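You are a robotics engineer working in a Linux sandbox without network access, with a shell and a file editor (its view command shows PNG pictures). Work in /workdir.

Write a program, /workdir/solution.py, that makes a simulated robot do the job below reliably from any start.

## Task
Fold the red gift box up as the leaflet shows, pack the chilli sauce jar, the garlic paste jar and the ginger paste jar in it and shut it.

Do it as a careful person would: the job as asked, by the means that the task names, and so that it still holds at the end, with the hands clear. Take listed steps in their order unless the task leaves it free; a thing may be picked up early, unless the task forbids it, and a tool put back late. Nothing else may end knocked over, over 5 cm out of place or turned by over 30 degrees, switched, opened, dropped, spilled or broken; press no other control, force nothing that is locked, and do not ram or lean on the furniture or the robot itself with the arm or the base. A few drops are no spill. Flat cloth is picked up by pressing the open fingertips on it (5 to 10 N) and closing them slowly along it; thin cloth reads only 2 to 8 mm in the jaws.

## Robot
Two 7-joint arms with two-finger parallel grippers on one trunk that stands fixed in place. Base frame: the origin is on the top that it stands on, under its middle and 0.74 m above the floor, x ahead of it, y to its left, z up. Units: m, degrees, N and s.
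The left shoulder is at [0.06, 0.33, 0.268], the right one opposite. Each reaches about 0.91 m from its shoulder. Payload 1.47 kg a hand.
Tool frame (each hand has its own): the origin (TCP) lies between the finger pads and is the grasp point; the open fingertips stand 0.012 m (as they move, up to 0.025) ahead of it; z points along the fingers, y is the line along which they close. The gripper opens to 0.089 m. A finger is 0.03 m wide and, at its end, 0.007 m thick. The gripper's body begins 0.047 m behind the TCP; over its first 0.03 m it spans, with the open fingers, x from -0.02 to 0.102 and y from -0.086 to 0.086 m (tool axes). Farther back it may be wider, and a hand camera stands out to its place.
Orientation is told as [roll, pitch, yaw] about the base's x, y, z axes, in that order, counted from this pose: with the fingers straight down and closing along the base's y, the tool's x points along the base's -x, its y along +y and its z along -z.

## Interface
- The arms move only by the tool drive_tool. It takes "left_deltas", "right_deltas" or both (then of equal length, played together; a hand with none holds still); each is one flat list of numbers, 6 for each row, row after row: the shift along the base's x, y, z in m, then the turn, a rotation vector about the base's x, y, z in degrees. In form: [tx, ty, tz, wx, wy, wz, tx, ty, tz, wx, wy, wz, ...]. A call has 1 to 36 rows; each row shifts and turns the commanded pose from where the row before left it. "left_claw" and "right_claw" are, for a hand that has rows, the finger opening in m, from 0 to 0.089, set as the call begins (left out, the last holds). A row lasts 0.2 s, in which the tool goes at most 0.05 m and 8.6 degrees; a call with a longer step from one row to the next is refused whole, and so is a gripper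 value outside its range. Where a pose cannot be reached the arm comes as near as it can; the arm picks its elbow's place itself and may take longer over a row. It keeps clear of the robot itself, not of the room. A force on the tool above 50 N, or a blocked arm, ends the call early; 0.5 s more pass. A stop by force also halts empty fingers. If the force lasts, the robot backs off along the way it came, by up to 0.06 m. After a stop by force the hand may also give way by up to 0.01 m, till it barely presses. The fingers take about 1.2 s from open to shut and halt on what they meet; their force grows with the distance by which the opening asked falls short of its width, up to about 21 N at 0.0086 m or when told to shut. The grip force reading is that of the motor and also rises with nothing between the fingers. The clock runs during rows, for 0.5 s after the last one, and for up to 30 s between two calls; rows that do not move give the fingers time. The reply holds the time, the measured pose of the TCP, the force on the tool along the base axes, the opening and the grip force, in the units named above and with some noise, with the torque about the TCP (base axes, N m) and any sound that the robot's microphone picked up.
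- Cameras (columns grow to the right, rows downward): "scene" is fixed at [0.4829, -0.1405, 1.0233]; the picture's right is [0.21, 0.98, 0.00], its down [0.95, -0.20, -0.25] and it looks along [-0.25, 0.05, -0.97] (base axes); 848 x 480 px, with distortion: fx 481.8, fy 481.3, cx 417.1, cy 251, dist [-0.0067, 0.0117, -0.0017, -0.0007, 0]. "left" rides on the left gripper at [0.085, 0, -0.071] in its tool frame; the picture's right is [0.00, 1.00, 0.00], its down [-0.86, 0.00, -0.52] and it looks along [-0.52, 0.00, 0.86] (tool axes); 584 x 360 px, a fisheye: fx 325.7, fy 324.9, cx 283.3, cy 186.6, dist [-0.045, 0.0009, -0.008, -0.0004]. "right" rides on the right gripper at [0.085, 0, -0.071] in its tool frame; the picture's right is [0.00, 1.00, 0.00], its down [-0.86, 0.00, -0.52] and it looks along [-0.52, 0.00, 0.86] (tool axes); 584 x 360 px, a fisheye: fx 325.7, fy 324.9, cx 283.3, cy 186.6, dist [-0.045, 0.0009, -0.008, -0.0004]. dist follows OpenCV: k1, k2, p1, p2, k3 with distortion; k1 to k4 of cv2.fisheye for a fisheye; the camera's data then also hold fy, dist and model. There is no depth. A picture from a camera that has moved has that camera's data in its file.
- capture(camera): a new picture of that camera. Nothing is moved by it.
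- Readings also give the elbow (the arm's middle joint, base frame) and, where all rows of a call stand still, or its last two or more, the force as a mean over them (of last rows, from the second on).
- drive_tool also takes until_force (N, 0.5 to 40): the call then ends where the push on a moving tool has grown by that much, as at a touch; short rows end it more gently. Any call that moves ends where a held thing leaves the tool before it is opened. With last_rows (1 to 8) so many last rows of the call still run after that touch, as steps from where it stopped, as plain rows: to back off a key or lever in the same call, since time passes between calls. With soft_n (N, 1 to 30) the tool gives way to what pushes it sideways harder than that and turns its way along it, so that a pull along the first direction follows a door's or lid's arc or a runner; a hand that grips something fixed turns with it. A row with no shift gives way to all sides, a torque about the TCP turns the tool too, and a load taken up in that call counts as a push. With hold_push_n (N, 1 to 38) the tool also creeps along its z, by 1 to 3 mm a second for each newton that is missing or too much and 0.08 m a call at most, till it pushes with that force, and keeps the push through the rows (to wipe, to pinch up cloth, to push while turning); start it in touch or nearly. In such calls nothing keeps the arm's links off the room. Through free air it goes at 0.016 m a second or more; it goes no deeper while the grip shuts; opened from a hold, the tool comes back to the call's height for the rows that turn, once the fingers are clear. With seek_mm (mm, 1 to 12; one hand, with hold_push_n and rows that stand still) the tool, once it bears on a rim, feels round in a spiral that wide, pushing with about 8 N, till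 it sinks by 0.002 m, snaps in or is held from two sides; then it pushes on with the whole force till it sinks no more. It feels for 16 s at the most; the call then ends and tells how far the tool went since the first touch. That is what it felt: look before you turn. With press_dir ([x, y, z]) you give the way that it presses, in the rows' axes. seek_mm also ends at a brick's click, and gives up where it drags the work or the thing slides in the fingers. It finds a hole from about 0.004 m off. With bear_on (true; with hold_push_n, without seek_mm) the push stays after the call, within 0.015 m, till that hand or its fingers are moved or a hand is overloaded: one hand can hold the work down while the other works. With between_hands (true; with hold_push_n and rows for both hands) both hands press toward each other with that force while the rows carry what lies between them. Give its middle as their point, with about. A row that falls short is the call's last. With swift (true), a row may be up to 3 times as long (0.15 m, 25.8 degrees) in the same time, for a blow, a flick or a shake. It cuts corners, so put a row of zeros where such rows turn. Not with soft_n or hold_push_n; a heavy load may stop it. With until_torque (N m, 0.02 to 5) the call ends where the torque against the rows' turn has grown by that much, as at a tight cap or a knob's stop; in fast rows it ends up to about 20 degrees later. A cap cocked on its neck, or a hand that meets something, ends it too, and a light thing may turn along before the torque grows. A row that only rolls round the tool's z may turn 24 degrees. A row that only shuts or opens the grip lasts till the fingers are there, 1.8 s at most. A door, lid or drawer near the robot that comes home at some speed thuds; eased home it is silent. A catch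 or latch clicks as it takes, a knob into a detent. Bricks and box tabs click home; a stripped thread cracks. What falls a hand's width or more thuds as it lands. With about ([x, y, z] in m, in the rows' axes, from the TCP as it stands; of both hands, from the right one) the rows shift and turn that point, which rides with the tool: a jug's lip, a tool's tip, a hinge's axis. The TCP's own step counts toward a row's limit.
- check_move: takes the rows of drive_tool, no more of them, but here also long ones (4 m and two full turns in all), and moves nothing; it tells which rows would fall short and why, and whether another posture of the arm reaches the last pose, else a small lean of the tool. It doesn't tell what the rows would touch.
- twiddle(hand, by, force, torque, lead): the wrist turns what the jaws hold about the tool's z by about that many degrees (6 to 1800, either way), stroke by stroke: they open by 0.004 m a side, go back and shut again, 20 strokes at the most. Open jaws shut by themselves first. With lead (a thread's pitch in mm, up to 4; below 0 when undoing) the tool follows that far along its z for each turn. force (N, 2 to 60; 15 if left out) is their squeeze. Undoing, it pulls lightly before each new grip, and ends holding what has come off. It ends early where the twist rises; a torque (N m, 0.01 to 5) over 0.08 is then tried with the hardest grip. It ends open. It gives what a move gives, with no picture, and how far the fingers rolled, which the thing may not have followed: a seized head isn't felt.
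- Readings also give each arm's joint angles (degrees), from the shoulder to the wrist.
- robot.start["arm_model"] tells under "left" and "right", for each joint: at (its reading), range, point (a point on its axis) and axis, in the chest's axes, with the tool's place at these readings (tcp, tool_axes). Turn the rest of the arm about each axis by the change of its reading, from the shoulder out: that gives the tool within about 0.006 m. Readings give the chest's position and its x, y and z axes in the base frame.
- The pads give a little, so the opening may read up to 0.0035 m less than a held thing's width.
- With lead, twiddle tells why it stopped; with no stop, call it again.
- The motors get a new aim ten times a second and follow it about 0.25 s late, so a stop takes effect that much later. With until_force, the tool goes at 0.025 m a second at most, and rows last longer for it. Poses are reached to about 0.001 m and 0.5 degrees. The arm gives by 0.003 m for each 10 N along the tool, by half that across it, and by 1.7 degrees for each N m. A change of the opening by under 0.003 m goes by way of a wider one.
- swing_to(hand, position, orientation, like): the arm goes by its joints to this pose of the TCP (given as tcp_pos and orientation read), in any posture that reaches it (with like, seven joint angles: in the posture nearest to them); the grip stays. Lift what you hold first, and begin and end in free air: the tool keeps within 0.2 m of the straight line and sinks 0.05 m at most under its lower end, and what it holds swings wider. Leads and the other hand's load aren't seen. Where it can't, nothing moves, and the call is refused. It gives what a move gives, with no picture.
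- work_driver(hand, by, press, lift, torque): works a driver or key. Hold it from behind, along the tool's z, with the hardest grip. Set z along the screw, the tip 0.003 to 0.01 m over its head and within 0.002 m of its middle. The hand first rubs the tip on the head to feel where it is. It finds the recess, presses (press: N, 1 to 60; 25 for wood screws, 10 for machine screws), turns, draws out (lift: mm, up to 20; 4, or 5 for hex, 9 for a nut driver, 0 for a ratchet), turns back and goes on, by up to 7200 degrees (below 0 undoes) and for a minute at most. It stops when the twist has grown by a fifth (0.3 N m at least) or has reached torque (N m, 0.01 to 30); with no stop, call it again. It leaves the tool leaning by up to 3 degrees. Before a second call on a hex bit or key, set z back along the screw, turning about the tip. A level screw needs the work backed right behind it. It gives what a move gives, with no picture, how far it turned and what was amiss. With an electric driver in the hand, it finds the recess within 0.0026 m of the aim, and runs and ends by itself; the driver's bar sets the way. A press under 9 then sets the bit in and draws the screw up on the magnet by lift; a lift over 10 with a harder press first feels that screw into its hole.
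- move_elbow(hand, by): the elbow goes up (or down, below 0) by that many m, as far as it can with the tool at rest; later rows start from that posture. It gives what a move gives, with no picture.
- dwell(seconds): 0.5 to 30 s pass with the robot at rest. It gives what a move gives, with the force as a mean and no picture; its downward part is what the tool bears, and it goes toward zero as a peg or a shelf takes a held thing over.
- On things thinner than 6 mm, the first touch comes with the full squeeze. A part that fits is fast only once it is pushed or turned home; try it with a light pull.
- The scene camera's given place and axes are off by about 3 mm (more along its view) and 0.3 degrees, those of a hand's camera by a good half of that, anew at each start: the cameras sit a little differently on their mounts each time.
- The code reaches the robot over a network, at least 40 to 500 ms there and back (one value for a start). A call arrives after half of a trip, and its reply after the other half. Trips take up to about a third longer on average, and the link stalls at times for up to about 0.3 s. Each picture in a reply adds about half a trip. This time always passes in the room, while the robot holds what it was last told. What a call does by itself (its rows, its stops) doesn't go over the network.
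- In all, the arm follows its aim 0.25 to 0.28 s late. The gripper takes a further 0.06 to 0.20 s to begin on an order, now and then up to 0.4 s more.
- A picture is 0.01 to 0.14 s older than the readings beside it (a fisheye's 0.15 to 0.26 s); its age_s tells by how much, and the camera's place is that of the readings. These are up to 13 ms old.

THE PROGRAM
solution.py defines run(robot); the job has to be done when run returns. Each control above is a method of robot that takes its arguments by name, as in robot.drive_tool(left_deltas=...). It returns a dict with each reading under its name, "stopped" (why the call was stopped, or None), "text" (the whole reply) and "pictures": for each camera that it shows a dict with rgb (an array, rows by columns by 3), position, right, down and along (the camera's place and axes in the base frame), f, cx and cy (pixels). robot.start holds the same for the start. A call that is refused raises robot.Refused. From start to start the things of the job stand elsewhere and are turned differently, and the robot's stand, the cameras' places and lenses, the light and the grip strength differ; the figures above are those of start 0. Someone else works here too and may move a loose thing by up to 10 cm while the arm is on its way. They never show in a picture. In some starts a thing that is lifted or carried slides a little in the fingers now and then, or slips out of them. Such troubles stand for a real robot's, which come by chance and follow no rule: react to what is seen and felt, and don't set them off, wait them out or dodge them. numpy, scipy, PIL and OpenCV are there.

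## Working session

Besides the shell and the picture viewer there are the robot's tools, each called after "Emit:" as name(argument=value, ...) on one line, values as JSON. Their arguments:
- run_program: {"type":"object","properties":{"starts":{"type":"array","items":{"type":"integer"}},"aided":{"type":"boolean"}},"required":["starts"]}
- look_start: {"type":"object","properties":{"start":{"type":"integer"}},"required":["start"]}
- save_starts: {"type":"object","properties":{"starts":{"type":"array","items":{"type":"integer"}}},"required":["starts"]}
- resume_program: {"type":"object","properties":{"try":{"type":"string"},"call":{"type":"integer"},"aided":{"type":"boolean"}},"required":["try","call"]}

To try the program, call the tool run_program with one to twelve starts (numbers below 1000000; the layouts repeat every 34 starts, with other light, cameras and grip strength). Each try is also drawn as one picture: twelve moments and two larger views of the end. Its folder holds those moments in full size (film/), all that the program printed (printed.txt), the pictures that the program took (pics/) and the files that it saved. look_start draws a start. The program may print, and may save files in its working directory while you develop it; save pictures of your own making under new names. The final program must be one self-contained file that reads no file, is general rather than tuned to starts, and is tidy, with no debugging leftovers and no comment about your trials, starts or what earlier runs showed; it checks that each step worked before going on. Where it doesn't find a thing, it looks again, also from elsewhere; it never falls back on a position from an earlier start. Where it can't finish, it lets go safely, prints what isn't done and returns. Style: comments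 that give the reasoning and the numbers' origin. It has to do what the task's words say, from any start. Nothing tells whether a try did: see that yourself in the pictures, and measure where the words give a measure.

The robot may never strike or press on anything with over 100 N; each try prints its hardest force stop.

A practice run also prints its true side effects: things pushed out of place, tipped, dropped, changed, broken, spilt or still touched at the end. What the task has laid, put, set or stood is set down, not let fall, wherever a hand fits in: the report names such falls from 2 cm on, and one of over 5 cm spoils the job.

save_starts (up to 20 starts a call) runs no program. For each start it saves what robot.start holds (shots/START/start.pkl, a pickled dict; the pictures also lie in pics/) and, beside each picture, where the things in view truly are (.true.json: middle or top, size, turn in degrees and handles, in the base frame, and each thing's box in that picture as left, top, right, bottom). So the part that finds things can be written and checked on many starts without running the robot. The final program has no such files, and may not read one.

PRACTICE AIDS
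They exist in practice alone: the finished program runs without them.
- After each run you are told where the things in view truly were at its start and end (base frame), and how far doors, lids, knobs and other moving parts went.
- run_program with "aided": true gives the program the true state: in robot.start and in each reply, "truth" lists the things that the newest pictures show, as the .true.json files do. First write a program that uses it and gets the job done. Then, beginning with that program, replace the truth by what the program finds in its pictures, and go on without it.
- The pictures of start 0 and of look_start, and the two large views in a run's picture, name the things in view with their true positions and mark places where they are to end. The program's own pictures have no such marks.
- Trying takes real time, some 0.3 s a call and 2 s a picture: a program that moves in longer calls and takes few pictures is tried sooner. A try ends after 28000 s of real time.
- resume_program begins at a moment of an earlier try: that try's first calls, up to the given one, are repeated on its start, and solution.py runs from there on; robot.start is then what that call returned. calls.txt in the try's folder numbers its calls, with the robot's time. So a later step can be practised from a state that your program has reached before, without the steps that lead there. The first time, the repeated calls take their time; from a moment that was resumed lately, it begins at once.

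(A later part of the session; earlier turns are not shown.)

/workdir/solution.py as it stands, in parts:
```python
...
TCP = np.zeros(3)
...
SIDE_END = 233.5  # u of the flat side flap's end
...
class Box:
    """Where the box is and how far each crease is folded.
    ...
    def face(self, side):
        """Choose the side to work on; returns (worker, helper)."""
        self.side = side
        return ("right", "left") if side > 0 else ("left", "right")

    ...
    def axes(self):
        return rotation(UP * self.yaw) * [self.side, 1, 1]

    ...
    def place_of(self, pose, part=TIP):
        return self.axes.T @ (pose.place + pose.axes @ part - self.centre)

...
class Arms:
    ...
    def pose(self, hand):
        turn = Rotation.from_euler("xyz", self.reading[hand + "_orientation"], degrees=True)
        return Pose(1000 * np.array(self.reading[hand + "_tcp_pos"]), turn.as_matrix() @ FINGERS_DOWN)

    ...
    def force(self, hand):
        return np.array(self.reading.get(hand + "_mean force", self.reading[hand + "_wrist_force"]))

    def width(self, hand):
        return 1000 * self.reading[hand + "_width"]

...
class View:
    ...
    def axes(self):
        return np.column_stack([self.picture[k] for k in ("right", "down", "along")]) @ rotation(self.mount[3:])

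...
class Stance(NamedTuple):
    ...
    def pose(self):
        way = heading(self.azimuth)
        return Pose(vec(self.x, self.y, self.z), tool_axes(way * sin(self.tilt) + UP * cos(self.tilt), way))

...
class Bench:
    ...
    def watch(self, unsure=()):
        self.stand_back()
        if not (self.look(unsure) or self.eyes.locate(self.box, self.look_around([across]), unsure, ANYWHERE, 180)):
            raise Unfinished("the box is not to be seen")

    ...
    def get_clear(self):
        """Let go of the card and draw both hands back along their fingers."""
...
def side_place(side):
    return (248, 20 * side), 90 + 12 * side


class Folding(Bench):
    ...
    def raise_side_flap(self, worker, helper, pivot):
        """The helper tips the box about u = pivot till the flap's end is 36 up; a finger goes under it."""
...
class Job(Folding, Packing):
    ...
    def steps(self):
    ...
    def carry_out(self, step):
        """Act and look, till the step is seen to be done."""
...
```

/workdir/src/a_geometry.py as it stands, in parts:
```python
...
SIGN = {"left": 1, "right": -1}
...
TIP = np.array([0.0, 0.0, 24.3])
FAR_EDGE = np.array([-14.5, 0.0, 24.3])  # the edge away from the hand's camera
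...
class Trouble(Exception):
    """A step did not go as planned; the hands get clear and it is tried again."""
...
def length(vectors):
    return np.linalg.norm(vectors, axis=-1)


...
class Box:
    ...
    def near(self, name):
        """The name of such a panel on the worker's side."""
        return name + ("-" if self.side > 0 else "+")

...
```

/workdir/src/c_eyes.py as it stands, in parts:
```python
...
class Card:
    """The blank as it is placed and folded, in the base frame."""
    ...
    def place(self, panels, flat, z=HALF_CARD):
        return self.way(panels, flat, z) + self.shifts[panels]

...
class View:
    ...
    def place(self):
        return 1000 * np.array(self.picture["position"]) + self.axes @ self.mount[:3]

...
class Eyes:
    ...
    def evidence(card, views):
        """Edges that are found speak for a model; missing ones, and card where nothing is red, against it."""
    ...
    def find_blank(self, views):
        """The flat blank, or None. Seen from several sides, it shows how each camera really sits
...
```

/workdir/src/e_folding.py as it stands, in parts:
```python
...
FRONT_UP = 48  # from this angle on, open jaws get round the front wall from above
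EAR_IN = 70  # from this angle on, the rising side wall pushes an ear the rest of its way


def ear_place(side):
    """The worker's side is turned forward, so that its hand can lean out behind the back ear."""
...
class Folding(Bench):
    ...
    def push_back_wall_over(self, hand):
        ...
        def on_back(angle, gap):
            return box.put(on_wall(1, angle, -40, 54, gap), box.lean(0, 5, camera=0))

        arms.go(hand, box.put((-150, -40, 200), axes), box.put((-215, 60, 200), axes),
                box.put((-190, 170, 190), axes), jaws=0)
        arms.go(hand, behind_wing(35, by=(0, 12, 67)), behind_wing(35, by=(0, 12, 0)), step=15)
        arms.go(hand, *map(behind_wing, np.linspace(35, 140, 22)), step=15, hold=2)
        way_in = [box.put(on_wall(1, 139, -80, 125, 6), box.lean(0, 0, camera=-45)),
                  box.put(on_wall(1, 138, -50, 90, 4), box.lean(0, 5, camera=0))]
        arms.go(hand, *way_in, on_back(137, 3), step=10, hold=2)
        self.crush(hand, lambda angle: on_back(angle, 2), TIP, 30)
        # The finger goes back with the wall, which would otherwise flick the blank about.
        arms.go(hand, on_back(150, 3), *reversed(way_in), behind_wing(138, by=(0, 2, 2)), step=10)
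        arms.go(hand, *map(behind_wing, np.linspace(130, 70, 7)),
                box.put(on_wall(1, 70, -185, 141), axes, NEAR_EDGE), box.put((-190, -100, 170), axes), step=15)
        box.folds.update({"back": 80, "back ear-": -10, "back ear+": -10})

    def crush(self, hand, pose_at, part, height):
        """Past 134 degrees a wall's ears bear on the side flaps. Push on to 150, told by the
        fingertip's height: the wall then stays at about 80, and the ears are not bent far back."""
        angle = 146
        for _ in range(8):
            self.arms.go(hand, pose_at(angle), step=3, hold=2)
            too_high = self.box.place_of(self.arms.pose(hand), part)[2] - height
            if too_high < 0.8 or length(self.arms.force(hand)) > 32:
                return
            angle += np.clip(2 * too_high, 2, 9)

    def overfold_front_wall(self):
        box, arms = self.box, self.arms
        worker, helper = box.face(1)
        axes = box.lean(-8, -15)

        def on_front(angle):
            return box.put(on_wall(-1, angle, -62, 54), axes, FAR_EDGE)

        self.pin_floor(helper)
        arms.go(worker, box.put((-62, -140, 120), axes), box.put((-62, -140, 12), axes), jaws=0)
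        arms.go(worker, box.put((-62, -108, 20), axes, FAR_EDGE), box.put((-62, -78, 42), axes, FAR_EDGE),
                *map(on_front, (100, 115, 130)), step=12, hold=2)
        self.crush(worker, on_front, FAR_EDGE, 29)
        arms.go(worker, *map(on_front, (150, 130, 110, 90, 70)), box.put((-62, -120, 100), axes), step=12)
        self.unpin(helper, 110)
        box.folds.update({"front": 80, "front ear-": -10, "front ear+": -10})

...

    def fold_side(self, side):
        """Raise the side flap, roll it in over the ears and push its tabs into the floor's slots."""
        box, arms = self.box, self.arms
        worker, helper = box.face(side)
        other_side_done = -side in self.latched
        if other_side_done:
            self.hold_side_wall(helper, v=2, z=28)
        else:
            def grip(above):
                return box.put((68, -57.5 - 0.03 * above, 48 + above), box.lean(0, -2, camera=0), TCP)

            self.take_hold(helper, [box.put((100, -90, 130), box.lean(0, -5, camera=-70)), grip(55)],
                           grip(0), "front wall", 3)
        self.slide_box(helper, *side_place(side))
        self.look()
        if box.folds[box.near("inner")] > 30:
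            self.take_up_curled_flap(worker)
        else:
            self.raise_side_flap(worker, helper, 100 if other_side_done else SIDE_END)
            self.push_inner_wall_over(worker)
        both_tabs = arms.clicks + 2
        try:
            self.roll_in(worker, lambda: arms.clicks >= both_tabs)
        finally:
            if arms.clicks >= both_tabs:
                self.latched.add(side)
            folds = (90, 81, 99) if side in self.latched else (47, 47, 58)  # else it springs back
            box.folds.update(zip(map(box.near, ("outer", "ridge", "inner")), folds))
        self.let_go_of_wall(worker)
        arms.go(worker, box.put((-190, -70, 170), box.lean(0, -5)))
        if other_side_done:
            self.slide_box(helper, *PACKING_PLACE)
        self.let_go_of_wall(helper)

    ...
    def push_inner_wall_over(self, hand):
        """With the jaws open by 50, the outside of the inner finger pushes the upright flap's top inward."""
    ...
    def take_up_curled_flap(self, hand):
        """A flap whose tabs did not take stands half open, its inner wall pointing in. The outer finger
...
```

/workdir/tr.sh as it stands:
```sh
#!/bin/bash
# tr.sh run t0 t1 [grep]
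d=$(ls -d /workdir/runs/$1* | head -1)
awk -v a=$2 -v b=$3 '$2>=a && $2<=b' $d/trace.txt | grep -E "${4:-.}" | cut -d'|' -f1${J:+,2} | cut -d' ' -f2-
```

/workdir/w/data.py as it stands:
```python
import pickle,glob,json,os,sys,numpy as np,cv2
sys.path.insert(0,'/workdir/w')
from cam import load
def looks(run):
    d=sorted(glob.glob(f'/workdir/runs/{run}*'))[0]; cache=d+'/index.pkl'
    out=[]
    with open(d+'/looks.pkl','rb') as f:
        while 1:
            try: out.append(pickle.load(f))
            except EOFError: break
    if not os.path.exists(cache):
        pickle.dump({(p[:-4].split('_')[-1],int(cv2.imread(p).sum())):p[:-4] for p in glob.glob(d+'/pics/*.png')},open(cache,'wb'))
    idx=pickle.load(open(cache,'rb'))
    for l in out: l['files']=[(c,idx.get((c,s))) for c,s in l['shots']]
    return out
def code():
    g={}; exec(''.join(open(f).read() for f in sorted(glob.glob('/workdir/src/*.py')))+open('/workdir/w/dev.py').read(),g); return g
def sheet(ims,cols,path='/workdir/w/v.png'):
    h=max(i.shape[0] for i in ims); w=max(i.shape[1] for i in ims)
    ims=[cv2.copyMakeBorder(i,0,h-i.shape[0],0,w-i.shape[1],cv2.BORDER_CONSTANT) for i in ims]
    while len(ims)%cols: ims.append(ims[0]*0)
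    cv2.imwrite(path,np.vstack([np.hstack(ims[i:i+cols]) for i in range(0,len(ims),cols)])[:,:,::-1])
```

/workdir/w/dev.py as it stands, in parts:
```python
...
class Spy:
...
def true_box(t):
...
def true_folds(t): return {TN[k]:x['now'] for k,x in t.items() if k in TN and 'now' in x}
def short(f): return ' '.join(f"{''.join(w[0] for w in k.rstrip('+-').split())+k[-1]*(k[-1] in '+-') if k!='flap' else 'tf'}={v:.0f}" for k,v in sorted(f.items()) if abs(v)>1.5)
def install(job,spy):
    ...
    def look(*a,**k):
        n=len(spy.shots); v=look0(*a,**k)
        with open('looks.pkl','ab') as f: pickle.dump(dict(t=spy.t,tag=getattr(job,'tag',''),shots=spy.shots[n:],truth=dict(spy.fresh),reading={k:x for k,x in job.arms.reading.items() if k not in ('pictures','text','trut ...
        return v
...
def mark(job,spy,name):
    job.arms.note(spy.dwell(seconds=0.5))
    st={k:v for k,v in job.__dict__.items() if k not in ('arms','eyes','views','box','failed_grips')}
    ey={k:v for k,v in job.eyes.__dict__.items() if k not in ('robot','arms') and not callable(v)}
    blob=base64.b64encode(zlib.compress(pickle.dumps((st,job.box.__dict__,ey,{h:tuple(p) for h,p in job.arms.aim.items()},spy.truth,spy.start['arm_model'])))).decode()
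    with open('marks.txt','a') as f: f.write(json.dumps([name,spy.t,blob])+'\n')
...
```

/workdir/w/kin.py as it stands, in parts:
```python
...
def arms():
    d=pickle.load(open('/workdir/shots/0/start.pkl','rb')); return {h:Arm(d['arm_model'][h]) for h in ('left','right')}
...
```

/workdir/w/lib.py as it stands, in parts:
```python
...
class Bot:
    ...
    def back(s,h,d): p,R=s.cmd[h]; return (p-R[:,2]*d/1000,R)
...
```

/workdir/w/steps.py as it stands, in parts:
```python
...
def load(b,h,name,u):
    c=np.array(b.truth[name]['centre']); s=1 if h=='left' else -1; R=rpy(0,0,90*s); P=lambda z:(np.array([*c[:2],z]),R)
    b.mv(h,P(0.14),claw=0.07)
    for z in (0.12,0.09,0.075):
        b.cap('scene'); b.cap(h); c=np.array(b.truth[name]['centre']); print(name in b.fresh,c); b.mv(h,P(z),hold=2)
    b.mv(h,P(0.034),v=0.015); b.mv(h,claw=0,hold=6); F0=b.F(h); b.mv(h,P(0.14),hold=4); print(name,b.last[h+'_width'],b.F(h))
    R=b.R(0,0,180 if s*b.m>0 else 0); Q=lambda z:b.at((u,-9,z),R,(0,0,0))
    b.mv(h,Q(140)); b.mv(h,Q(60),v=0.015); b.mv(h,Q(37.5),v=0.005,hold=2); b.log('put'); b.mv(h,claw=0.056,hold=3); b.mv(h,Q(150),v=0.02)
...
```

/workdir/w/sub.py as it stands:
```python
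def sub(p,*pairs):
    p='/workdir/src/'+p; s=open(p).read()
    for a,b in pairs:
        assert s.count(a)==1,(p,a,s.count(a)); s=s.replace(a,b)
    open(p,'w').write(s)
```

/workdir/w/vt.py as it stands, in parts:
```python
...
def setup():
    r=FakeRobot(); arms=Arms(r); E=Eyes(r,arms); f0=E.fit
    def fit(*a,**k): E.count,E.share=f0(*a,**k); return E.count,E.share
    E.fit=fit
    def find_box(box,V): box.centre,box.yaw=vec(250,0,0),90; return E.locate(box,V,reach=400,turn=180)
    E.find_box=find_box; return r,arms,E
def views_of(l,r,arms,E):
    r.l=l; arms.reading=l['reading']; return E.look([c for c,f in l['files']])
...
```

View /workdir/w/v.png

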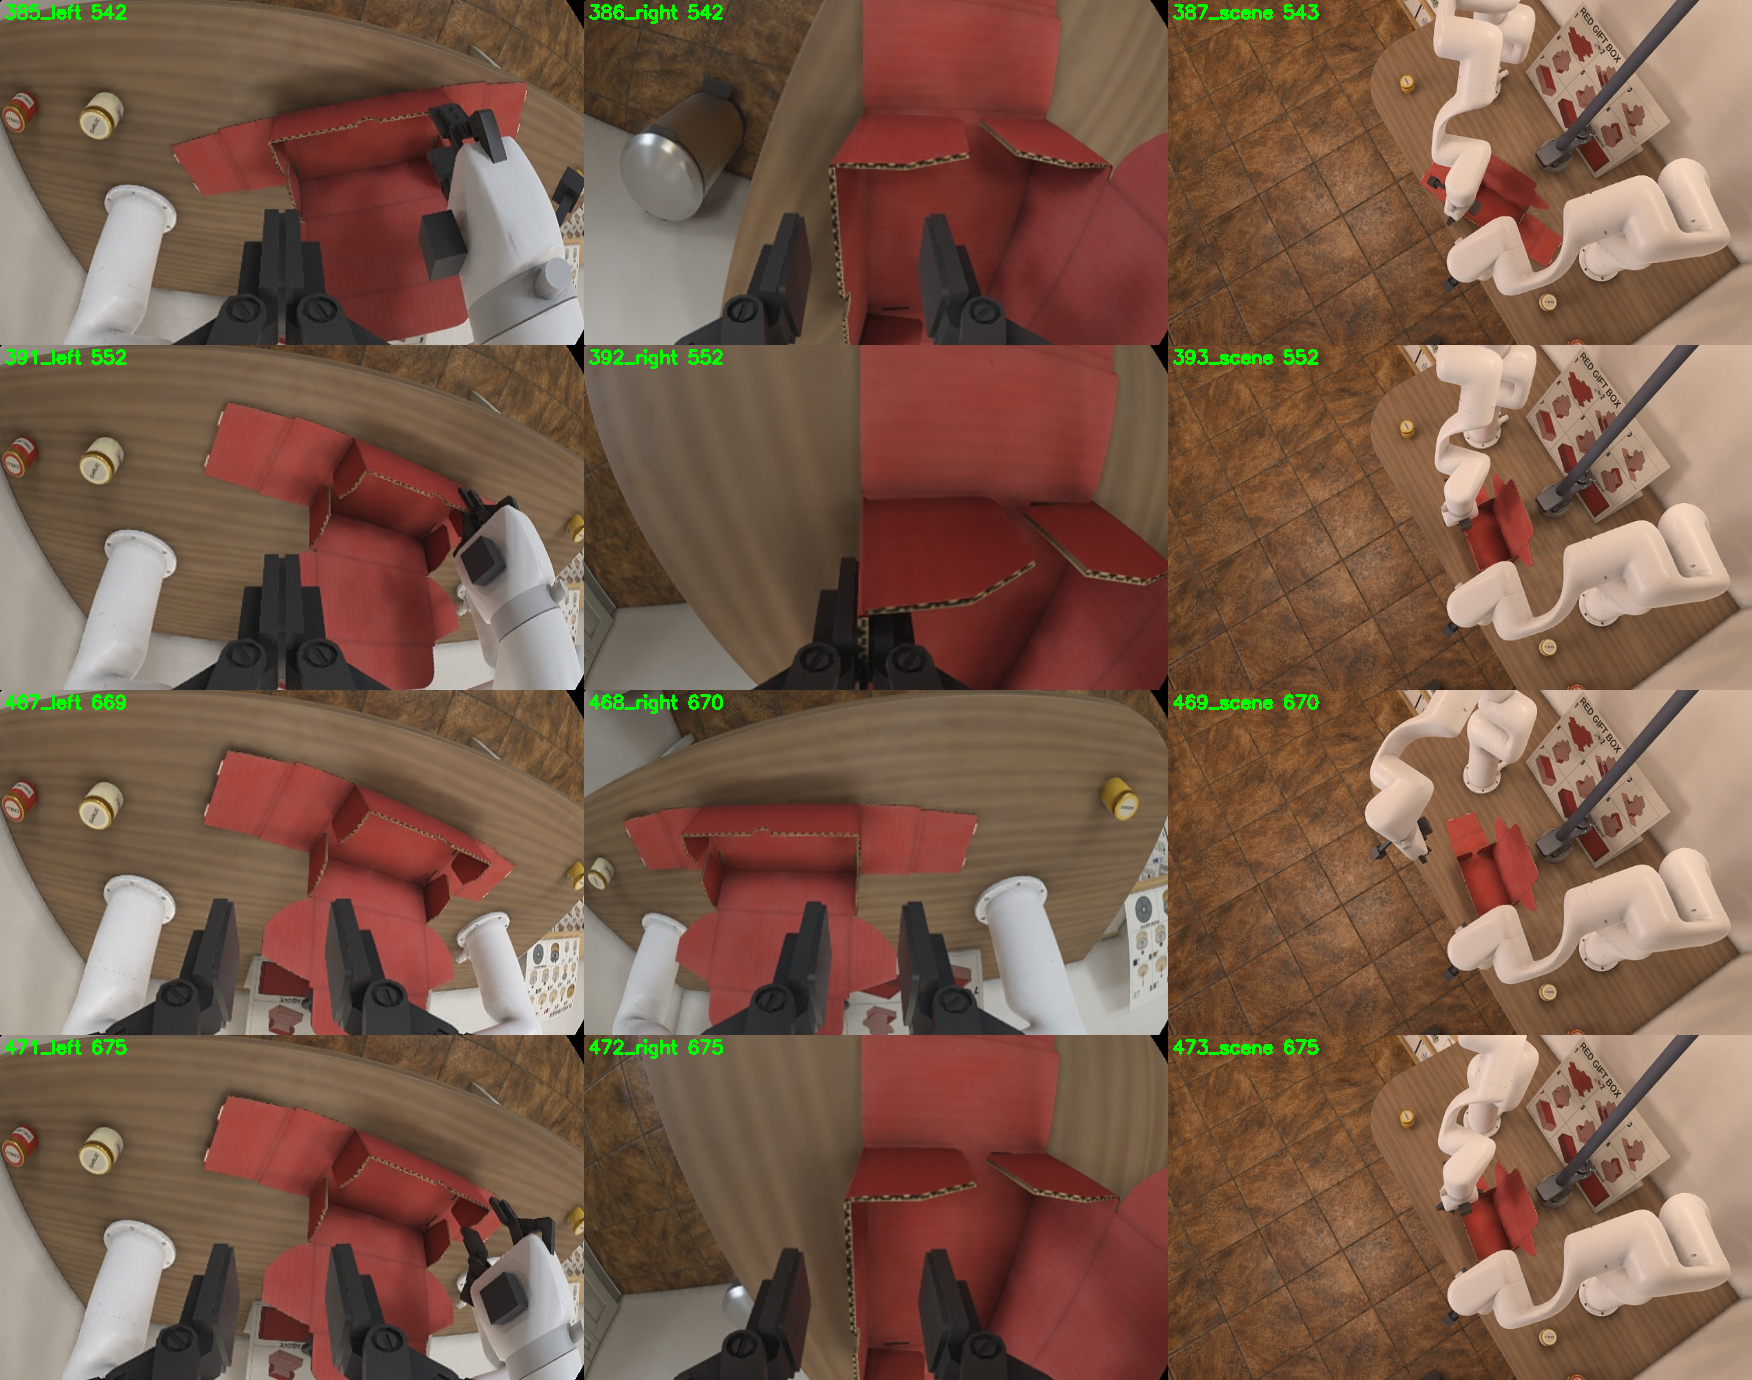

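```bash
cd /workdir; python3 - <<'EOF'
import pickle
s=pickle.load(open('/workdir/shots/29/start.pkl','rb'))
open('/workdir/w/x_model.py','w').write('\nARM_MODEL='+repr(s['arm_model'])+'\n')
EOF
cat > w/x_131.py <<'EOF'

def run(robot):
    spy=Spy(robot); spy.start['arm_model']=ARM_MODEL; job=spy.job=Job(spy); arms=job.arms
    box=job.box=Box(*side_place(-1),{'front':88,'back':84,'front ear+':90,'front ear-':90,'back ear+':90,'back ear-':90}); worker,helper=box.face(-1)
    job.eyes.look(['left','right']); box.centre,box.yaw=true_box(spy.fresh); arms.jaws[helper]=0
    mv=arms.move
    def move(*a,**k):
        r=mv(*a,**k); job.eyes.look(['right','scene']); t=spy.fresh
        print('tip',box.place_of(arms.pose(worker)).round(1),'F',arms.force(worker).round(),'H',box.place_of(arms.pose(helper),TCP).round(1),arms.force(helper).round(),round(arms.width(helper),1),arms.reading['stopped'],
          {k[6:]:(np.round(box.axes.T@(1000*np.array(x['centre'])-box.centre)).tolist(),x['now']) for k,x in t.items() if k in('right inner wall','right outer wall','right wall top')},short(true_folds(t)))
        return r
    arms.move=move; move({worker:[arms.aim[worker]]})
    job.raise_side_flap(worker,helper,SIDE_END)
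EOF
cat src/*.py w/dev.py w/x_model.py w/x_131.py > solution.py
```

```text
(no output)
```

Emit:
resume_program(try="runs/082_start131", call=356, aided=true)

```text
start 131: the program ran to its end; ended at 566 s after 17 calls; force stops 0; side effects: gift front is still touched; picture: runs/083_start131/film.png
truly, at the start (base frame, m): red gift box middle [0.272, -0.147, 0.002], turned 118.0 degrees; chilli sauce jar middle [0.234, 0.186, 0.02], turned 1.0 degrees; red gift box inside top [0.269, -0.149, 0.003], turned 118.0 degrees; garlic paste jar middle [0.179, 0.261, 0.02], turned -61.0 degrees; ginger paste jar middle [0.274, -0.46, 0.02], turned -96.0 degrees; red gift box right front ear middle [0.294, 0.0, 0.002], turned to -0.0 degrees (shut 90.0, open 0.0); red gift box left inner wall middle [0.366, -0.326, 0.002], turned to 0.0 degrees (shut 90.0, open 0.0); red gift box front wall middle [0.351, -0.106, 0.002], turned to 0.0 degrees (shut 90.0, open 0.0); red gift box left wall top middle [0.35, -0.295, 0.002], turned to 0.0 degrees (shut 90.0, open 0.0); red gift box left outer wall middle [0.333, -0.263, 0.002], turned to -0.0 degrees (shut 90.0, open 0.0); red gift box left front ear middle [0.406, -0.213, 0.002], turned to -0.0 degrees (shut 90.0, open 0.0); red gift box left back ear middle [0.25, -0.294, 0.002], turned to 0.0 degrees (shut 90.0, open 0.0); red gift box right outer wall middle [0.211, -0.031, 0.002], turned to -0.0 degrees (shut 90.0, open 0.0); red gift box right wall top middle [0.195, 0.0, 0.002], turned to 0.0 degrees (shut 90.0, open 0.0); red gift box right inner wall middle [0.178, 0.032, 0.002], turned to 0.0 degrees (shut 90.0, open 0.0); red gift box left lid wing middle [0.167, -0.328, 0.002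], turned to 0.0 degrees (shut 90.0, open 0.0)
truly, at the end (base frame, m): red gift box middle [0.251, -0.017, 0.002], turned 78.0 degrees; chilli sauce jar middle [0.269, 0.486, 0.02], turned 76.0 degrees; red gift box inside top [0.247, -0.016, 0.003], turned 78.0 degrees; garlic paste jar middle [0.267, 0.345, 0.02], turned -33.0 degrees; ginger paste jar middle [0.274, -0.46, 0.02], turned -96.0 degrees; red gift box left front ear middle [0.263, -0.117, 0.033], turned to 87.7 degrees (shut 90.0, open 0.0); red gift box front wall middle [0.307, -0.029, 0.034], turned to 88.4 degrees (shut 90.0, open 0.0); red gift box right lid wing middle [0.196, 0.108, 0.12], turned to 0.4 degrees (shut 90.0, open 0.0); red gift box left outer wall middle [0.224, -0.145, 0.002], turned to 0.4 degrees (shut 90.0, open 0.0); red gift box left back ear middle [0.194, -0.103, 0.037], turned to 89.2 degrees (shut 90.0, open 0.0); red gift box right front ear middle [0.302, 0.069, 0.033], turned to 90.1 degrees (shut 90.0, open 0.0); red gift box right back ear middle [0.233, 0.085, 0.037], turned to 87.8 degrees (shut 90.0, open 0.0); red gift box left wall top middle [0.217, -0.18, 0.002], turned to 0.0 degrees (shut 90.0, open 0.0); red gift box lid middle [0.173, -0.001, 0.119], turned to 0.7 degrees (shut 90.0, open 0.0); red gift box right outer wall middle [0.277, 0.111, 0.002], turned to 0.2 degrees (shut 90.0, open 0.0); red gift box back wall middle [0.189, -0.004, 0.034], turned to 78.6 degrees (shut 90.0, open 0.0)
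truly, parts that move: red gift box right front ear turns from 90 (shut) to 0 (open) degrees: -0 at the start, -12.7 to 172 on the way, 90.1 at the end; red gift box left inner wall turns from 90 (shut) to 0 (open) degrees: 0 at the start, -0.3 to 0 on the way, -0.1 at the end; red gift box front wall turns from 90 (shut) to 0 (open) degrees: 0 at the start, -6.1 to 141.1 on the way, 88.4 at the end; red gift box left wall top turns from 90 (shut) to 0 (open) degrees: 0 at the start, -0.6 to 0 on the way, 0 at the end; red gift box left outer wall turns from 90 (shut) to 0 (open) degrees: -0 at the start, -0 to 0.6 on the way, 0.4 at the end; red gift box left front ear turns from 90 (shut) to 0 (open) degrees: -0 at the start, -12.7 to 167.3 on the way, 87.7 at the end; red gift box left back ear turns from 90 (shut) to 0 (open) degrees: 0 at the start, -25.3 to 170.7 on the way, 89.2 at the end; red gift box right outer wall turns from 90 (shut) to 0 (open) degrees: -0 at the start, -0 to 0.7 on the way, 0.2 at the end
tip [-192.1  -92.   232.3] F [0. 0. 0.] H [ 68.2 -58.   49.2] [0. 1. 3.] 3.0 None {} b=80 be+=88 be-=89 f=88 fe+=90 fe-=88
tip [-258.7   -4.9   34.3] F [ 1. -0. -1.] H [ 72.7 -58.5  60. ] [ 0. -0.  0.] 3.0 None {'inner wall': ([-199.0, -1.0, 6.0], 0.1), 'wall top': ([-163.0, -0.0, 5.0], -0.2), 'outer wall': ([-127.0, -0.0, 5.0], 0.1)} b=79 be-=89 f=86 fe-=88
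tip [-231.2   -5.     7. ] F [ 1.  5. -0.] H [ 74.5 -58.3  59.6] [-0. -5. -0.] 3.0 None {'inner wall': ([-197.0, -1.0, 5.0], 0.5), 'wall top': ([-161.0, -1.0, 4.0], 0.5), 'outer wall': ([-125.0, -1.0, 4.0], 0.7)} b=79 be-=89 f=86 fe+=90 fe-=88
tip [-224.9   -4.6   26.1] F [-0.  0. -0.] H [ 64.8 -60.4  54.9] [-1. -4. 18.] 3.5 None {'inner wall': ([-205.0, -1.0, 3.0], 0.9), 'wall top': ([-169.0, -1.0, 2.0], 1.0), 'outer wall': ([-133.0, -1.0, 2.0], 0.2)} b=79 be+=88 be-=89 f=88 fe+=90 fe-=88
tip [-100.9   -6.   110.9] F [-0. -0.  0.] H [ 64.5 -60.3  54.7] [-2. -3. 18.] 2.8 None {'outer wall': ([-133.0, -1.0, 2.0], 0.2)} b=79 be+=88 be-=89 f=88 fe+=90 fe-=88
```

```bash
cd /workdir; J=1 ./tr.sh 077_start155 386 445 | cut -c1-250; grep -h "passed its limit" runs/0[67]*/trace.txt | awk '{print $3}' | sort | uniq -c | sort -rn; grep -l "passed its limit" runs/0[67]*/trace.txt | tr '\n' ' '
```

```text
386 mark<<module> L 387,150,254 F0,0,0 w0.0 R 386,-149,255 F0,-0,0 w0.0 ey299,-323  |[-10.6, -11.0, 31.8, 121.1, 13.3, 81.8, 26.6][15.9, -9.9, 7.6, 121.5, 9.3, 80.7, 30.5]
388 mark<<module> L 387,150,254 F0,-0,0 w0.0 R 386,-149,255 F0,0,0 w0.0 ey299,-323  |[-10.6, -11.0, 31.8, 121.1, 13.3, 81.8, 26.6][15.9, -9.9, 7.6, 121.5, 9.3, 80.7, 30.5]
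390 pin_floor<overfold_front_wall L*294,103,112 F-0,1,0 w0.0 R 386,-149,255 F0,-0,-0 w0.0 ey299,-323  |[-1.2, -12.7, 37.7, 147.3, 25.3, 55.0, 19.0][15.9, -9.9, 7.6, 121.5, 9.3, 80.7, 30.5]
392 pin<pin_floor L*274,102,43 F0,-0,-0 w0.0 R 386,-149,255 F-0,-0,-0 w0.0 ey295,-323  |[-0.1, -2.1, 40.7, 153.6, 24.4, 38.6, 20.6][15.9, -9.9, 7.6, 121.5, 9.3, 80.7, 30.5]
397 pin<pin_floor L*274,103,31 F0,0,0 w0.0 R 386,-149,255 F0,0,0 w0.0 ey296,-323  |[-0.2, 0.9, 40.6, 153.8, 22.6, 35.7, 21.5][15.9, -9.9, 7.6, 121.5, 9.3, 80.7, 30.5]
398 press<pin L*274,102,31 F0,-0,0 w0.0 R 386,-149,255 F0,0,-0 w0.0 ey295,-323  |[-0.2, 1.1, 40.6, 153.8, 22.5, 35.5, 21.6][15.9, -9.9, 7.6, 121.5, 9.3, 80.7, 30.5]
400 press<pin L*274,102,30 F-2,1,6 w0.0 R 386,-149,255 F-0,-0,-0 w0.0 ey298,-323  |[-0.2, 1.3, 40.6, 153.8, 22.3, 35.3, 21.7][15.9, -9.9, 7.6, 121.5, 9.3, 80.7, 30.5]
402 press<pin L*274,103,30 F-3,0,9 w0.0 R 386,-149,255 F0,0,-0 w0.0 ey297,-323  |[-0.2, 1.2, 40.6, 153.9, 22.5, 35.2, 21.5][15.9, -9.9, 7.6, 121.5, 9.3, 80.7, 30.5]
403 press<pin L*274,103,30 F-3,3,15 w0.0 R 385,-149,255 F0,-0,0 w0.0 ey297,-323  |[-0.1, 1.2, 40.6, 153.9, 22.3, 35.0, 21.8][15.9, -9.9, 7.6, 121.5, 9.3, 80.7, 30.5]
405 press<pin L*274,103,30 F-4,2,21 w0.0 R 385,-149,255 F0,0,-0 w0.0 ey297,-323  |[-0.1, 1.2, 40.7, 154.0, 22.5, 34.8, 21.6][15.9, -9.9, 7.6, 121.5, 9.3, 80.7, 30.5]
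407 press<pin L*274,103,30 F-3,1,20 w0.0 R 385,-149,255 F0,-0,0 w0.0 ey297,-323  |[-0.1, 1.0, 40.7, 154.2, 22.8, 34.7, 21.3][15.9, -9.9, 7.6, 121.5, 9.3, 80.7, 30.5]
408 press<pin L*274,103,30 F-3,1,20 w0.0 R 385,-149,255 F0,-0,-0 w0.0 ey297,-323  |[-0.1, 1.1, 40.7, 154.2, 22.8, 34.7, 21.3][15.9, -9.9, 7.6, 121.5, 9.3, 80.7, 30.5]
410 press<pin L*274,103,30 F-2,1,22 w0.0 R 385,-149,255 F0,-0,0 w0.0 ey298,-323  |[0.0, 0.9, 40.8, 154.4, 23.0, 34.4, 21.2][15.9, -9.9, 7.6, 121.5, 9.3, 80.7, 30.5]
413 overfold_front_wall<<module> L 274,103,30 F-2,1,23 w0.0 R*436,-22,35 F0,0,0 w0.0 ey298,-253  |[0.0, 0.9, 40.8, 154.4, 23.0, 34.4, 21.2][22.0, 26.3, 12.6, 116.6, 12.3, 46.7, 22.2]
417 overfold_front_wall<<module> L 274,102,30 F-3,1,22 w0.0 R*334,-23,64 F4,-0,1 w0.0 ey298,-275  |[0.0, 0.9, 40.8, 154.4, 23.0, 34.4, 21.2][24.6, 9.9, 17.5, 135.4, 18.5, 42.7, 25.1]
419 crush<overfold_front_wall L 274,102,30 F-2,1,22 w0.0 R*325,-23,57 F5,-1,6 w0.0 ey298,-273  |[0.0, 0.9, 40.8, 154.4, 23.0, 34.4, 21.2][25.0, 10.1, 17.9, 136.9, 19.2, 40.8, 25.0]
421 crush<overfold_front_wall L 274,102,30 F-3,1,22 w0.0 R*325,-22,54 F6,-4,18 w0.0 ey298,-272  |[0.0, 0.8, 40.8, 154.4, 23.0, 34.2, 21.2][25.0, 10.4, 18.0, 137.0, 19.4, 40.4, 24.8]
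423 crush<overfold_front_wall L 274,102,29 F-3,1,22 w0.0 R*326,-21,53 F9,-6,29 w0.0 ey298,-271  |[0.1, 0.8, 40.9, 154.5, 23.1, 34.1, 21.3][25.0, 10.7, 18.0, 137.0, 19.6, 39.8, 24.6]
425 crush<overfold_front_wall L 274,102,29 F-3,1,22 w0.0 R*328,-20,51 F11,-6,38 w0.0 ey296,-271  |[0.1, 0.7, 40.9, 154.6, 23.1, 34.0, 21.2][24.9, 11.2, 18.1, 136.8, 19.9, 39.1, 24.3]
427 overfold_front_wall<<module> L 274,102,30 F-1,1,2 w0.0 R*324,-21,55 F1,-1,4 w0.0 ey296,-273 stopped in row 3 (left hand): the force on the tool passed i |[0.1, 0.6, 40.8, 154.5, 23.1, 34.5, 21.2][25.1, 10.3, 18.2, 137.0, 19.5, 40.2, 24.8]
429 get_clear<<module> L*274,102,31 F0,-0,0 w0.0 R 324,-21,54 F1,-0,4 w0.0 ey296,-273  |[0.1, 0.4, 40.8, 154.4, 23.3, 34.8, 21.1][25.1, 10.4, 18.2, 136.9, 19.5, 40.3, 24.8]
432 get_clear<<module> L*295,111,117 F-1,-0,1 w0.0 R 324,-21,54 F1,1,4 w0.0 ey296,-273  |[-0.4, -14.9, 35.8, 148.4, 25.6, 55.6, 17.4][25.1, 10.4, 18.2, 137.0, 19.5, 40.2, 24.8]
433 get_clear<<module> L*295,111,170 F1,0,-0 w0.0 R 324,-21,54 F2,0,4 w0.0 ey303,-273  |[0.3, -21.6, 32.8, 143.9, 25.4, 66.5, 18.0][25.1, 10.4, 18.2, 137.0, 19.5, 40.2, 24.8]
435 get_clear<<module> L 295,111,169 F-0,-0,0 w0.0 R*325,-22,56 F1,0,2 w0.0 ey302,-273  |[0.2, -21.4, 32.9, 143.9, 25.3, 66.6, 18.0][25.0, 10.1, 18.1, 136.9, 19.5, 40.5, 24.8]
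438 get_clear<<module> L 295,111,169 F-1,0,1 w0.0 R*347,-33,139 F-0,1,1 w0.0 ey302,-295  |[0.2, -21.4, 32.9, 143.9, 25.3, 66.6, 18.0][22.5, 0.9, 16.4, 131.3, 18.2, 55.8, 25.1]
439 get_clear<<module> L 295,111,169 F0,1,1 w0.0 R*347,-34,168 F-1,-0,-0 w0.0 ey302,-301  |[0.2, -21.4, 32.9, 143.9, 25.3, 66.6, 18.0][22.2, -2.0, 16.2, 129.2, 18.1, 60.6, 25.9]
442 stand_back<watch L*385,151,254 F0,0,0 w0.0 R*386,-150,254 F0,-0,0 w0.0 ey303,-324  |[-7.6, -11.3, 28.9, 121.6, 13.2, 81.6, 26.7][14.3, -9.9, 8.7, 121.8, 9.8, 80.6, 30.1]
445 mark<<module> L 385,150,254 F-0,0,-0 w0.0 R 386,-150,254 F-0,-0,-0 w0.0 ey303,-324  |[-7.6, -11.3, 28.9, 121.6, 13.2, 81.6, 26.7][14.3, -9.8, 8.7, 121.8, 9.8, 80.6, 30.1]
```

```bash
cd /workdir; grep -H "passed" runs/06[7-9]*/trace.txt runs/07*/trace.txt | cut -d'|' -f1 | cut -c1-170; grep -H "passed" runs/071*/printed.txt runs/082*/printed.txt | cut -c1-140
```

```text
runs/068_start83/trace.txt:37 170 slide<HOOK L*266,50,31 F-0,0,4 w0.1 R*238,-202,28 F0,-2,2 w0.0 ey280,-323 stopped in row 9 (right hand): the force on the tool passed  
runs/068_start83/trace.txt:61 220 slide<HOOK L*216,144,31 F0,0,3 w0.1 R*245,-105,31 F-1,-0,2 w0.0 ey296,-294 stopped in row 17 (left hand): the force on the tool passed  
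runs/068_start83/trace.txt:83 261 slide<HOOK L*214,137,31 F-0,-2,1 w0.1 R*241,-111,31 F-0,1,1 w0.0 ey297,-296 stopped in row 19 (left hand): the force on the tool passed 
runs/068_start83/trace.txt:137 387 slide<HOOK L*219,143,31 F-0,-1,0 w0.1 R*244,-112,31 F-1,-0,2 w0.0 ey300,-294 stopped in row 11 (left hand): the force on the tool passe
runs/069_start83/trace.txt:150 242 raise_back_wall<<module> L 252,254,28 F-0,-1,1 w0.1 R*381,-4,111 F-0,-0,1 w40.1 ey305,-257 stopped in row 3 (left hand): the force on t
runs/077_start155/trace.txt:216 427 overfold_front_wall<<module> L 274,102,30 F-1,1,2 w0.0 R*324,-21,55 F1,-1,4 w0.0 ey296,-273 stopped in row 3 (left hand): the force on
runs/071_start108/printed.txt:roll a side wall in: stopped in row 8 (right hand): the force on the tool passed its limit at 52 N (the readin
runs/071_start108/printed.txt:roll a side wall in: stopped in row 6 (right hand): the force on the tool passed its limit at 53 N (the readin
runs/071_start108/printed.txt:roll a side wall in: stopped in row 4 (right hand): the force on the tool passed its limit at 54 N (the readin
runs/071_start116/printed.txt:raise the back wall: stopped in row 3 (left hand): the force on the tool passed its limit at 50 N (the reading
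runs/082_start128/printed.txt:crease the front wall: stopped in row 3 (left hand): the force on the tool passed its limit at 50 N (the readi
runs/082_start134/printed.txt:crease the front wall: stopped in row 4 (left hand): the force on the tool passed its limit at 50 N (the readi
```

```bash
cd /workdir; cat > w/ed.py <<'EOF'
from sub import sub
sub('e_folding.py',('''EAR_IN = 70  # from this angle on, the rising side wall pushes an ear the rest of its way
''','''EAR_IN = 70  # from this angle on, the rising side wall pushes an ear the rest of its way
# A side flap's three creases (outer wall, ridge, inner wall): held up, latched, and sprung back from there.
FLAT, UPRIGHT, LATCHED, CURLED = (0, 0, 0), (91, 0, 0), (90, 81, 99), (47, 47, 58)
'''),('''    def crush(self, hand, pose_at, part, height):
        """Past 134 degrees a wall's ears bear on the side flaps. Push on to 150, told by the
        fingertip's height: the wall then stays at about 80, and the ears are not bent far back."""''','''    def crush(self, hand, pose_at, part, height, push):
        """Past 134 degrees a wall's ears bear on the side flaps. Go on to 150, told by the fingertip's
        height, or to this push: the wall then stays at about 80, and the ears are not bent far back."""'''),
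('length(self.arms.force(hand)) > 32:','length(self.arms.force(hand)) > push:'),
('self.crush(hand, lambda angle: on_back(angle, 2), TIP, 30)','self.crush(hand, lambda angle: on_back(angle, 2), TIP, height=30, push=32)'),
('self.crush(worker, on_front, FAR_EDGE, 29)','self.crush(worker, on_front, FAR_EDGE, height=29, push=19)'),
('''    def fold_side(self, side):
''','''    def side_flap(self, state):
        return dict(zip(map(self.box.near, ("outer", "ridge", "inner")), state))

    def tell_side_flap(self, views, states):
        """Which of these states the pictures show the worker's side flap in."""
        box = self.box
        state = max(states, key=lambda state: self.eyes.evidence(
            Card(box.centre, box.yaw, box.folds | self.side_flap(state)), views))
        box.folds.update(self.side_flap(state))
        return state

    def fold_side(self, side):
'''),('''        other_side_done = -side in self.latched
''','''        other_side_done = -side in self.latched
        state = self.tell_side_flap(self.views, [FLAT, (15, 0, 0), (30, 0, 0), (45, 0, 0), (47, 20, 20), CURLED])
'''),('''        if box.folds[box.near("inner")] > 30:
            self.take_up_curled_flap(worker)
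        else:
            self.raise_side_flap(worker, helper, 100 if other_side_done else SIDE_END)
            self.push_inner_wall_over(worker)
''','''        if state == CURLED:
            self.take_up_curled_flap(worker)
        else:
            self.raise_side_flap(worker, helper, 100 if other_side_done else SIDE_END)
            if self.tell_side_flap(self.eyes.look([worker]), [FLAT, UPRIGHT]) == FLAT:
                raise Trouble("the finger has missed the side flap")
            box.folds.update(self.side_flap((45, 0, 0)))  # where it would spring back to
            self.push_inner_wall_over(worker)
'''),('''            folds = (90, 81, 99) if side in self.latched else (47, 47, 58)  # else it springs back
            box.folds.update(zip(map(box.near, ("outer", "ridge", "inner")), folds))
''','''            box.folds.update(self.side_flap(LATCHED if side in self.latched else CURLED))
'''))
EOF
cd w; python3 ed.py; cd ..; cat > w/vf.py <<'EOF'
import sys; sys.path.insert(0,'/workdir/w')
from vt import *
ST=[FLAT,(15,0,0),(30,0,0),(45,0,0),(47,20,20),CURLED,LATCHED]
for run in [os.path.basename(d) for p in sys.argv[1:] for d in sorted(glob.glob(f'runs/{p}*')) if os.path.exists(d+'/looks.pkl')]:
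    r,arms,E=setup(); L=looks(run); S=[l for l in L if l['tag']=='survey']
    if S: E.find_blank(sum((views_of(l,r,arms,E) for l in S),[]))
    for i,l in enumerate(L):
        if l['tag'] not in ('7','8','9','') or len(l['files'])<2 or not true_box(l['truth']): continue
        V=views_of(l,r,arms,E)
        if min(arms.pose(h).place[2] for h in SIGN)<240: continue
        c,yaw=true_box(l['truth']); tf=true_folds(l['truth']); b=Box(c,yaw,{**l['folds'],**tf})
        for e in '+-':
            t=[round(tf.get(k+e,-1)) for k in ('outer','ridge','inner')]
            if t[0]>85 and t[2]>90: continue
            ev=[[round(E.evidence(Card(c,yaw,b.folds|dict(zip([k+e for k in ('outer','ridge','inner')],s))),VV)) for s in ST] for VV in (V,)]
            print(run,l['tag'],e,t,[ST[np.argmax(x)] for x in ev],np.array(ev[0])-max(ev[0]))
EOF
python3 w/vf.py 072 073 074 077_start112 077_start117 077_start155 059_start14 056_start14 2>&1 | tail -40
```

```text
077_start112 7 + [-1, -1, -1] [(0, 0, 0)] [   0 -100 -125 -117 -115  -91  -80]
077_start112 7 - [0, 0, 0] [(0, 0, 0)] [   0  -76  -95  -99 -117 -100  -76]
077_start112 7 + [-1, -1, -1] [(0, 0, 0)] [   0 -101 -122 -115 -113  -83  -62]
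077_start112 7 - [0, 0, 0] [(0, 0, 0)] [   0  -79 -107 -116 -150 -150  -99]
077_start112 8 - [-1, -1, -1] [(0, 0, 0)] [   0  -77  -91  -90  -82 -110  -57]
077_start117 7 + [-1, -1, -1] [(0, 0, 0)] [   0 -102 -120 -109 -109  -79 -110]
077_start117 7 - [0, 0, 0] [(0, 0, 0)] [  0 -72 -84 -88 -94 -83 -70]
077_start117 7 + [-1, -1, -1] [(0, 0, 0)] [   0  -95 -114 -102 -102  -66  -97]
077_start117 7 - [0, 0, 0] [(0, 0, 0)] [   0  -75  -93 -103 -124 -143  -99]
077_start117 8 - [-1, -1, -1] [(0, 0, 0)] [   0  -88 -104 -105 -100 -132  -71]
077_start155 7 + [-1, -1, -1] [(0, 0, 0)] [   0 -101 -120 -131 -118  -73  -84]
077_start155 7 - [0, 0, 0] [(0, 0, 0)] [   0  -93 -111 -136 -129 -115  -97]
077_start155 7 + [-1, -1, -1] [(0, 0, 0)] [   0 -100 -119 -123 -110  -63  -68]
077_start155 7 - [0, 0, 0] [(0, 0, 0)] [   0  -95 -119 -139 -156 -162 -114]
077_start155 8 - [1, -1, -1] [(0, 0, 0)] [   0 -118 -147 -157 -154 -170 -104]
059_start14 7 - [0, -1, -1] [(0, 0, 0)] [   0 -101 -128 -121 -128 -154  -89]
056_start14 7 - [0, -1, -1] [(0, 0, 0)] [   0 -105 -129 -121 -131 -154  -87]
056_start14 7 + [40, 34, 57] [(47, 47, 58)] [-98 -99 -78 -58 -39   0 -52]
056_start14 7 - [-1, -1, -1] [(0, 0, 0)] [   0 -102 -128 -120 -123 -151  -83]
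056_start14 7 + [40, 35, 59] [(47, 47, 58)] [-101 -101  -84  -69  -44    0  -62]
056_start14 7 - [-1, -1, -1] [(0, 0, 0)] [   0 -103 -131 -125 -128 -154  -78]
056_start14 7 + [40, 37, 62] [(47, 47, 58)] [-108 -109  -89  -69  -49    0  -61]
056_start14 7 - [-1, -1, -1] [(0, 0, 0)] [   0 -103 -129 -121 -124 -152  -91]
```

```bash
cd /workdir; sed -i 's/(90, 81, 99), (47, 47, 58)/(90, 81, 99), (44, 41, 58)/; s/(47, 20, 20), CURLED/(45, 20, 20), CURLED/' src/e_folding.py; cat > w/x_131.py <<'EOF'

def run(robot):
    spy=Spy(robot); spy.start['arm_model']=ARM_MODEL; job=spy.job=Job(spy); arms=job.arms; install(job,spy)
    box=job.box=Box(*side_place(-1),{'front':88,'back':84,'front ear+':90,'front ear-':90,'back ear+':90,'back ear-':90}); worker,helper=box.face(-1)
    job.eyes.look(['left','right']); box.centre,box.yaw=true_box(spy.fresh); arms.jaws[helper]=0
    t0=job.tell_side_flap
    def tell(views,states):
        print([round(job.eyes.evidence(Card(box.centre,box.yaw,box.folds|job.side_flap(s)),views)) for s in states]); return t0(views,states)
    job.tell_side_flap=tell
    job.raise_side_flap(worker,helper,SIDE_END); print(job.tell_side_flap(job.eyes.look([worker]),[FLAT,UPRIGHT]))
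    job.get_clear(); job.watch()
    for i in (8,9): job.carry_out(job.steps()[i]); print(job.latched,short(true_folds(spy.fresh)))
EOF
cat src/*.py w/dev.py w/x_model.py w/x_131.py > solution.py; echo "USE_TRUTH=False" >> solution.py
```

```text
(no output)
```

Emit:
resume_program(try="runs/082_start131", call=356, aided=true)

```text
start 131: the program ran to its end; ended at 712 s after 99 calls; force stops 0; side effects: none; picture: runs/084_start131/film.png
truly, at the start (base frame, m): red gift box middle [0.272, -0.147, 0.002], turned 118.0 degrees; chilli sauce jar middle [0.234, 0.186, 0.02], turned 1.0 degrees; red gift box inside top [0.269, -0.149, 0.003], turned 118.0 degrees; garlic paste jar middle [0.179, 0.261, 0.02], turned -61.0 degrees; ginger paste jar middle [0.274, -0.46, 0.02], turned -96.0 degrees; red gift box right front ear middle [0.294, 0.0, 0.002], turned to -0.0 degrees (shut 90.0, open 0.0); red gift box left inner wall middle [0.366, -0.326, 0.002], turned to 0.0 degrees (shut 90.0, open 0.0); red gift box front wall middle [0.351, -0.106, 0.002], turned to 0.0 degrees (shut 90.0, open 0.0); red gift box left wall top middle [0.35, -0.295, 0.002], turned to 0.0 degrees (shut 90.0, open 0.0); red gift box left outer wall middle [0.333, -0.263, 0.002], turned to -0.0 degrees (shut 90.0, open 0.0); red gift box left front ear middle [0.406, -0.213, 0.002], turned to -0.0 degrees (shut 90.0, open 0.0); red gift box left back ear middle [0.25, -0.294, 0.002], turned to 0.0 degrees (shut 90.0, open 0.0); red gift box right outer wall middle [0.211, -0.031, 0.002], turned to -0.0 degrees (shut 90.0, open 0.0); red gift box right wall top middle [0.195, 0.0, 0.002], turned to 0.0 degrees (shut 90.0, open 0.0); red gift box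 right inner wall middle [0.178, 0.032, 0.002], turned to 0.0 degrees (shut 90.0, open 0.0); red gift box left lid wing middle [0.167, -0.328, 0.002], turned to 0.0 degrees (shut 90.0, open 0.0)
truly, at the end (base frame, m): red gift box middle [0.256, 0.0, 0.002], turned 90.0 degrees; chilli sauce jar middle [0.269, 0.486, 0.02], turned 76.0 degrees; red gift box inside top [0.252, 0.0, 0.003], turned 90.0 degrees; garlic paste jar middle [0.267, 0.345, 0.02], turned -33.0 degrees; ginger paste jar middle [0.274, -0.46, 0.02], turned -96.0 degrees; red gift box right wall top middle [0.256, 0.095, 0.067], turned to 82.8 degrees (shut 90.0, open 0.0); red gift box left wall top middle [0.256, -0.095, 0.067], turned to 80.0 degrees (shut 90.0, open 0.0); red gift box right lid wing middle [0.188, 0.111, 0.121], turned to 0.4 degrees (shut 90.0, open 0.0); red gift box left lid wing middle [0.189, -0.112, 0.121], turned to 1.3 degrees (shut 90.0, open 0.0); red gift box tuck flap middle [0.179, -0.001, 0.204], turned to -0.9 degrees (shut 90.0, open 0.0); red gift box right outer wall middle [0.256, 0.098, 0.034], turned to 89.6 degrees (shut 90.0, open 0.0); red gift box right inner wall middle [0.256, 0.091, 0.035], turned to 96.5 degrees (shut 90.0, open 0.0); red gift box left outer wall middle [0.256, -0.099, 0.034], turned to 89.6 degrees (shut 90.0, open 0.0); red gift box left inner wall middle [0.256, -0.092, 0.036], turned to 99.3 degrees (shut 90.0, open 0.0); red gift box front wall middle [0.313, 0.0, 0.034], turned to 89.0 degrees (shut 90.0, open 0.0); red gift box lid middle [0.188, -0.001, 0.121], turned to 0.3 degrees (shut 90.0, open 0.0)
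truly, parts that move: red gift box right front ear turns from 90 (shut) to 0 (open) degrees: -0 at the start, -0 to 90.1 on the way, 89.5 at the end; red gift box left inner wall turns from 90 (shut) to 0 (open) degrees: 0 at the start, -0.2 to 110.1 on the way, 99.3 at the end; red gift box front wall turns from 90 (shut) to 0 (open) degrees: 0 at the start, 0 to 89.1 on the way, 89 at the end; red gift box left wall top turns from 90 (shut) to 0 (open) degrees: 0 at the start, -0.2 to 91.4 on the way, 80 at the end; red gift box left outer wall turns from 90 (shut) to 0 (open) degrees: -0 at the start, -0 to 90.4 on the way, 89.6 at the end; red gift box left front ear turns from 90 (shut) to 0 (open) degrees: -0 at the start, -0 to 90.1 on the way, 89.5 at the end; red gift box left back ear turns from 90 (shut) to 0 (open) degrees: 0 at the start, 0 to 91.9 on the way, 89.5 at the end; red gift box right outer wall turns from 90 (shut) to 0 (open) degrees: -0 at the start, -0 to 90.4 on the way, 89.6 at the end
[2, -42]
(0, 0, 0)
[297, 234, 204, 197, 185, 166]
[-51, -4]
{-1} be+=90 be-=89 f=89 fe+=90 fe-=88 i+=95 o+=90 r+=85
[364, 269, 240, 234, 226, 216]
[-29, 61]
{1, -1} f=89 fe-=90 i+=96 i-=99 o+=90 o-=90 r+=83 r-=80
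```

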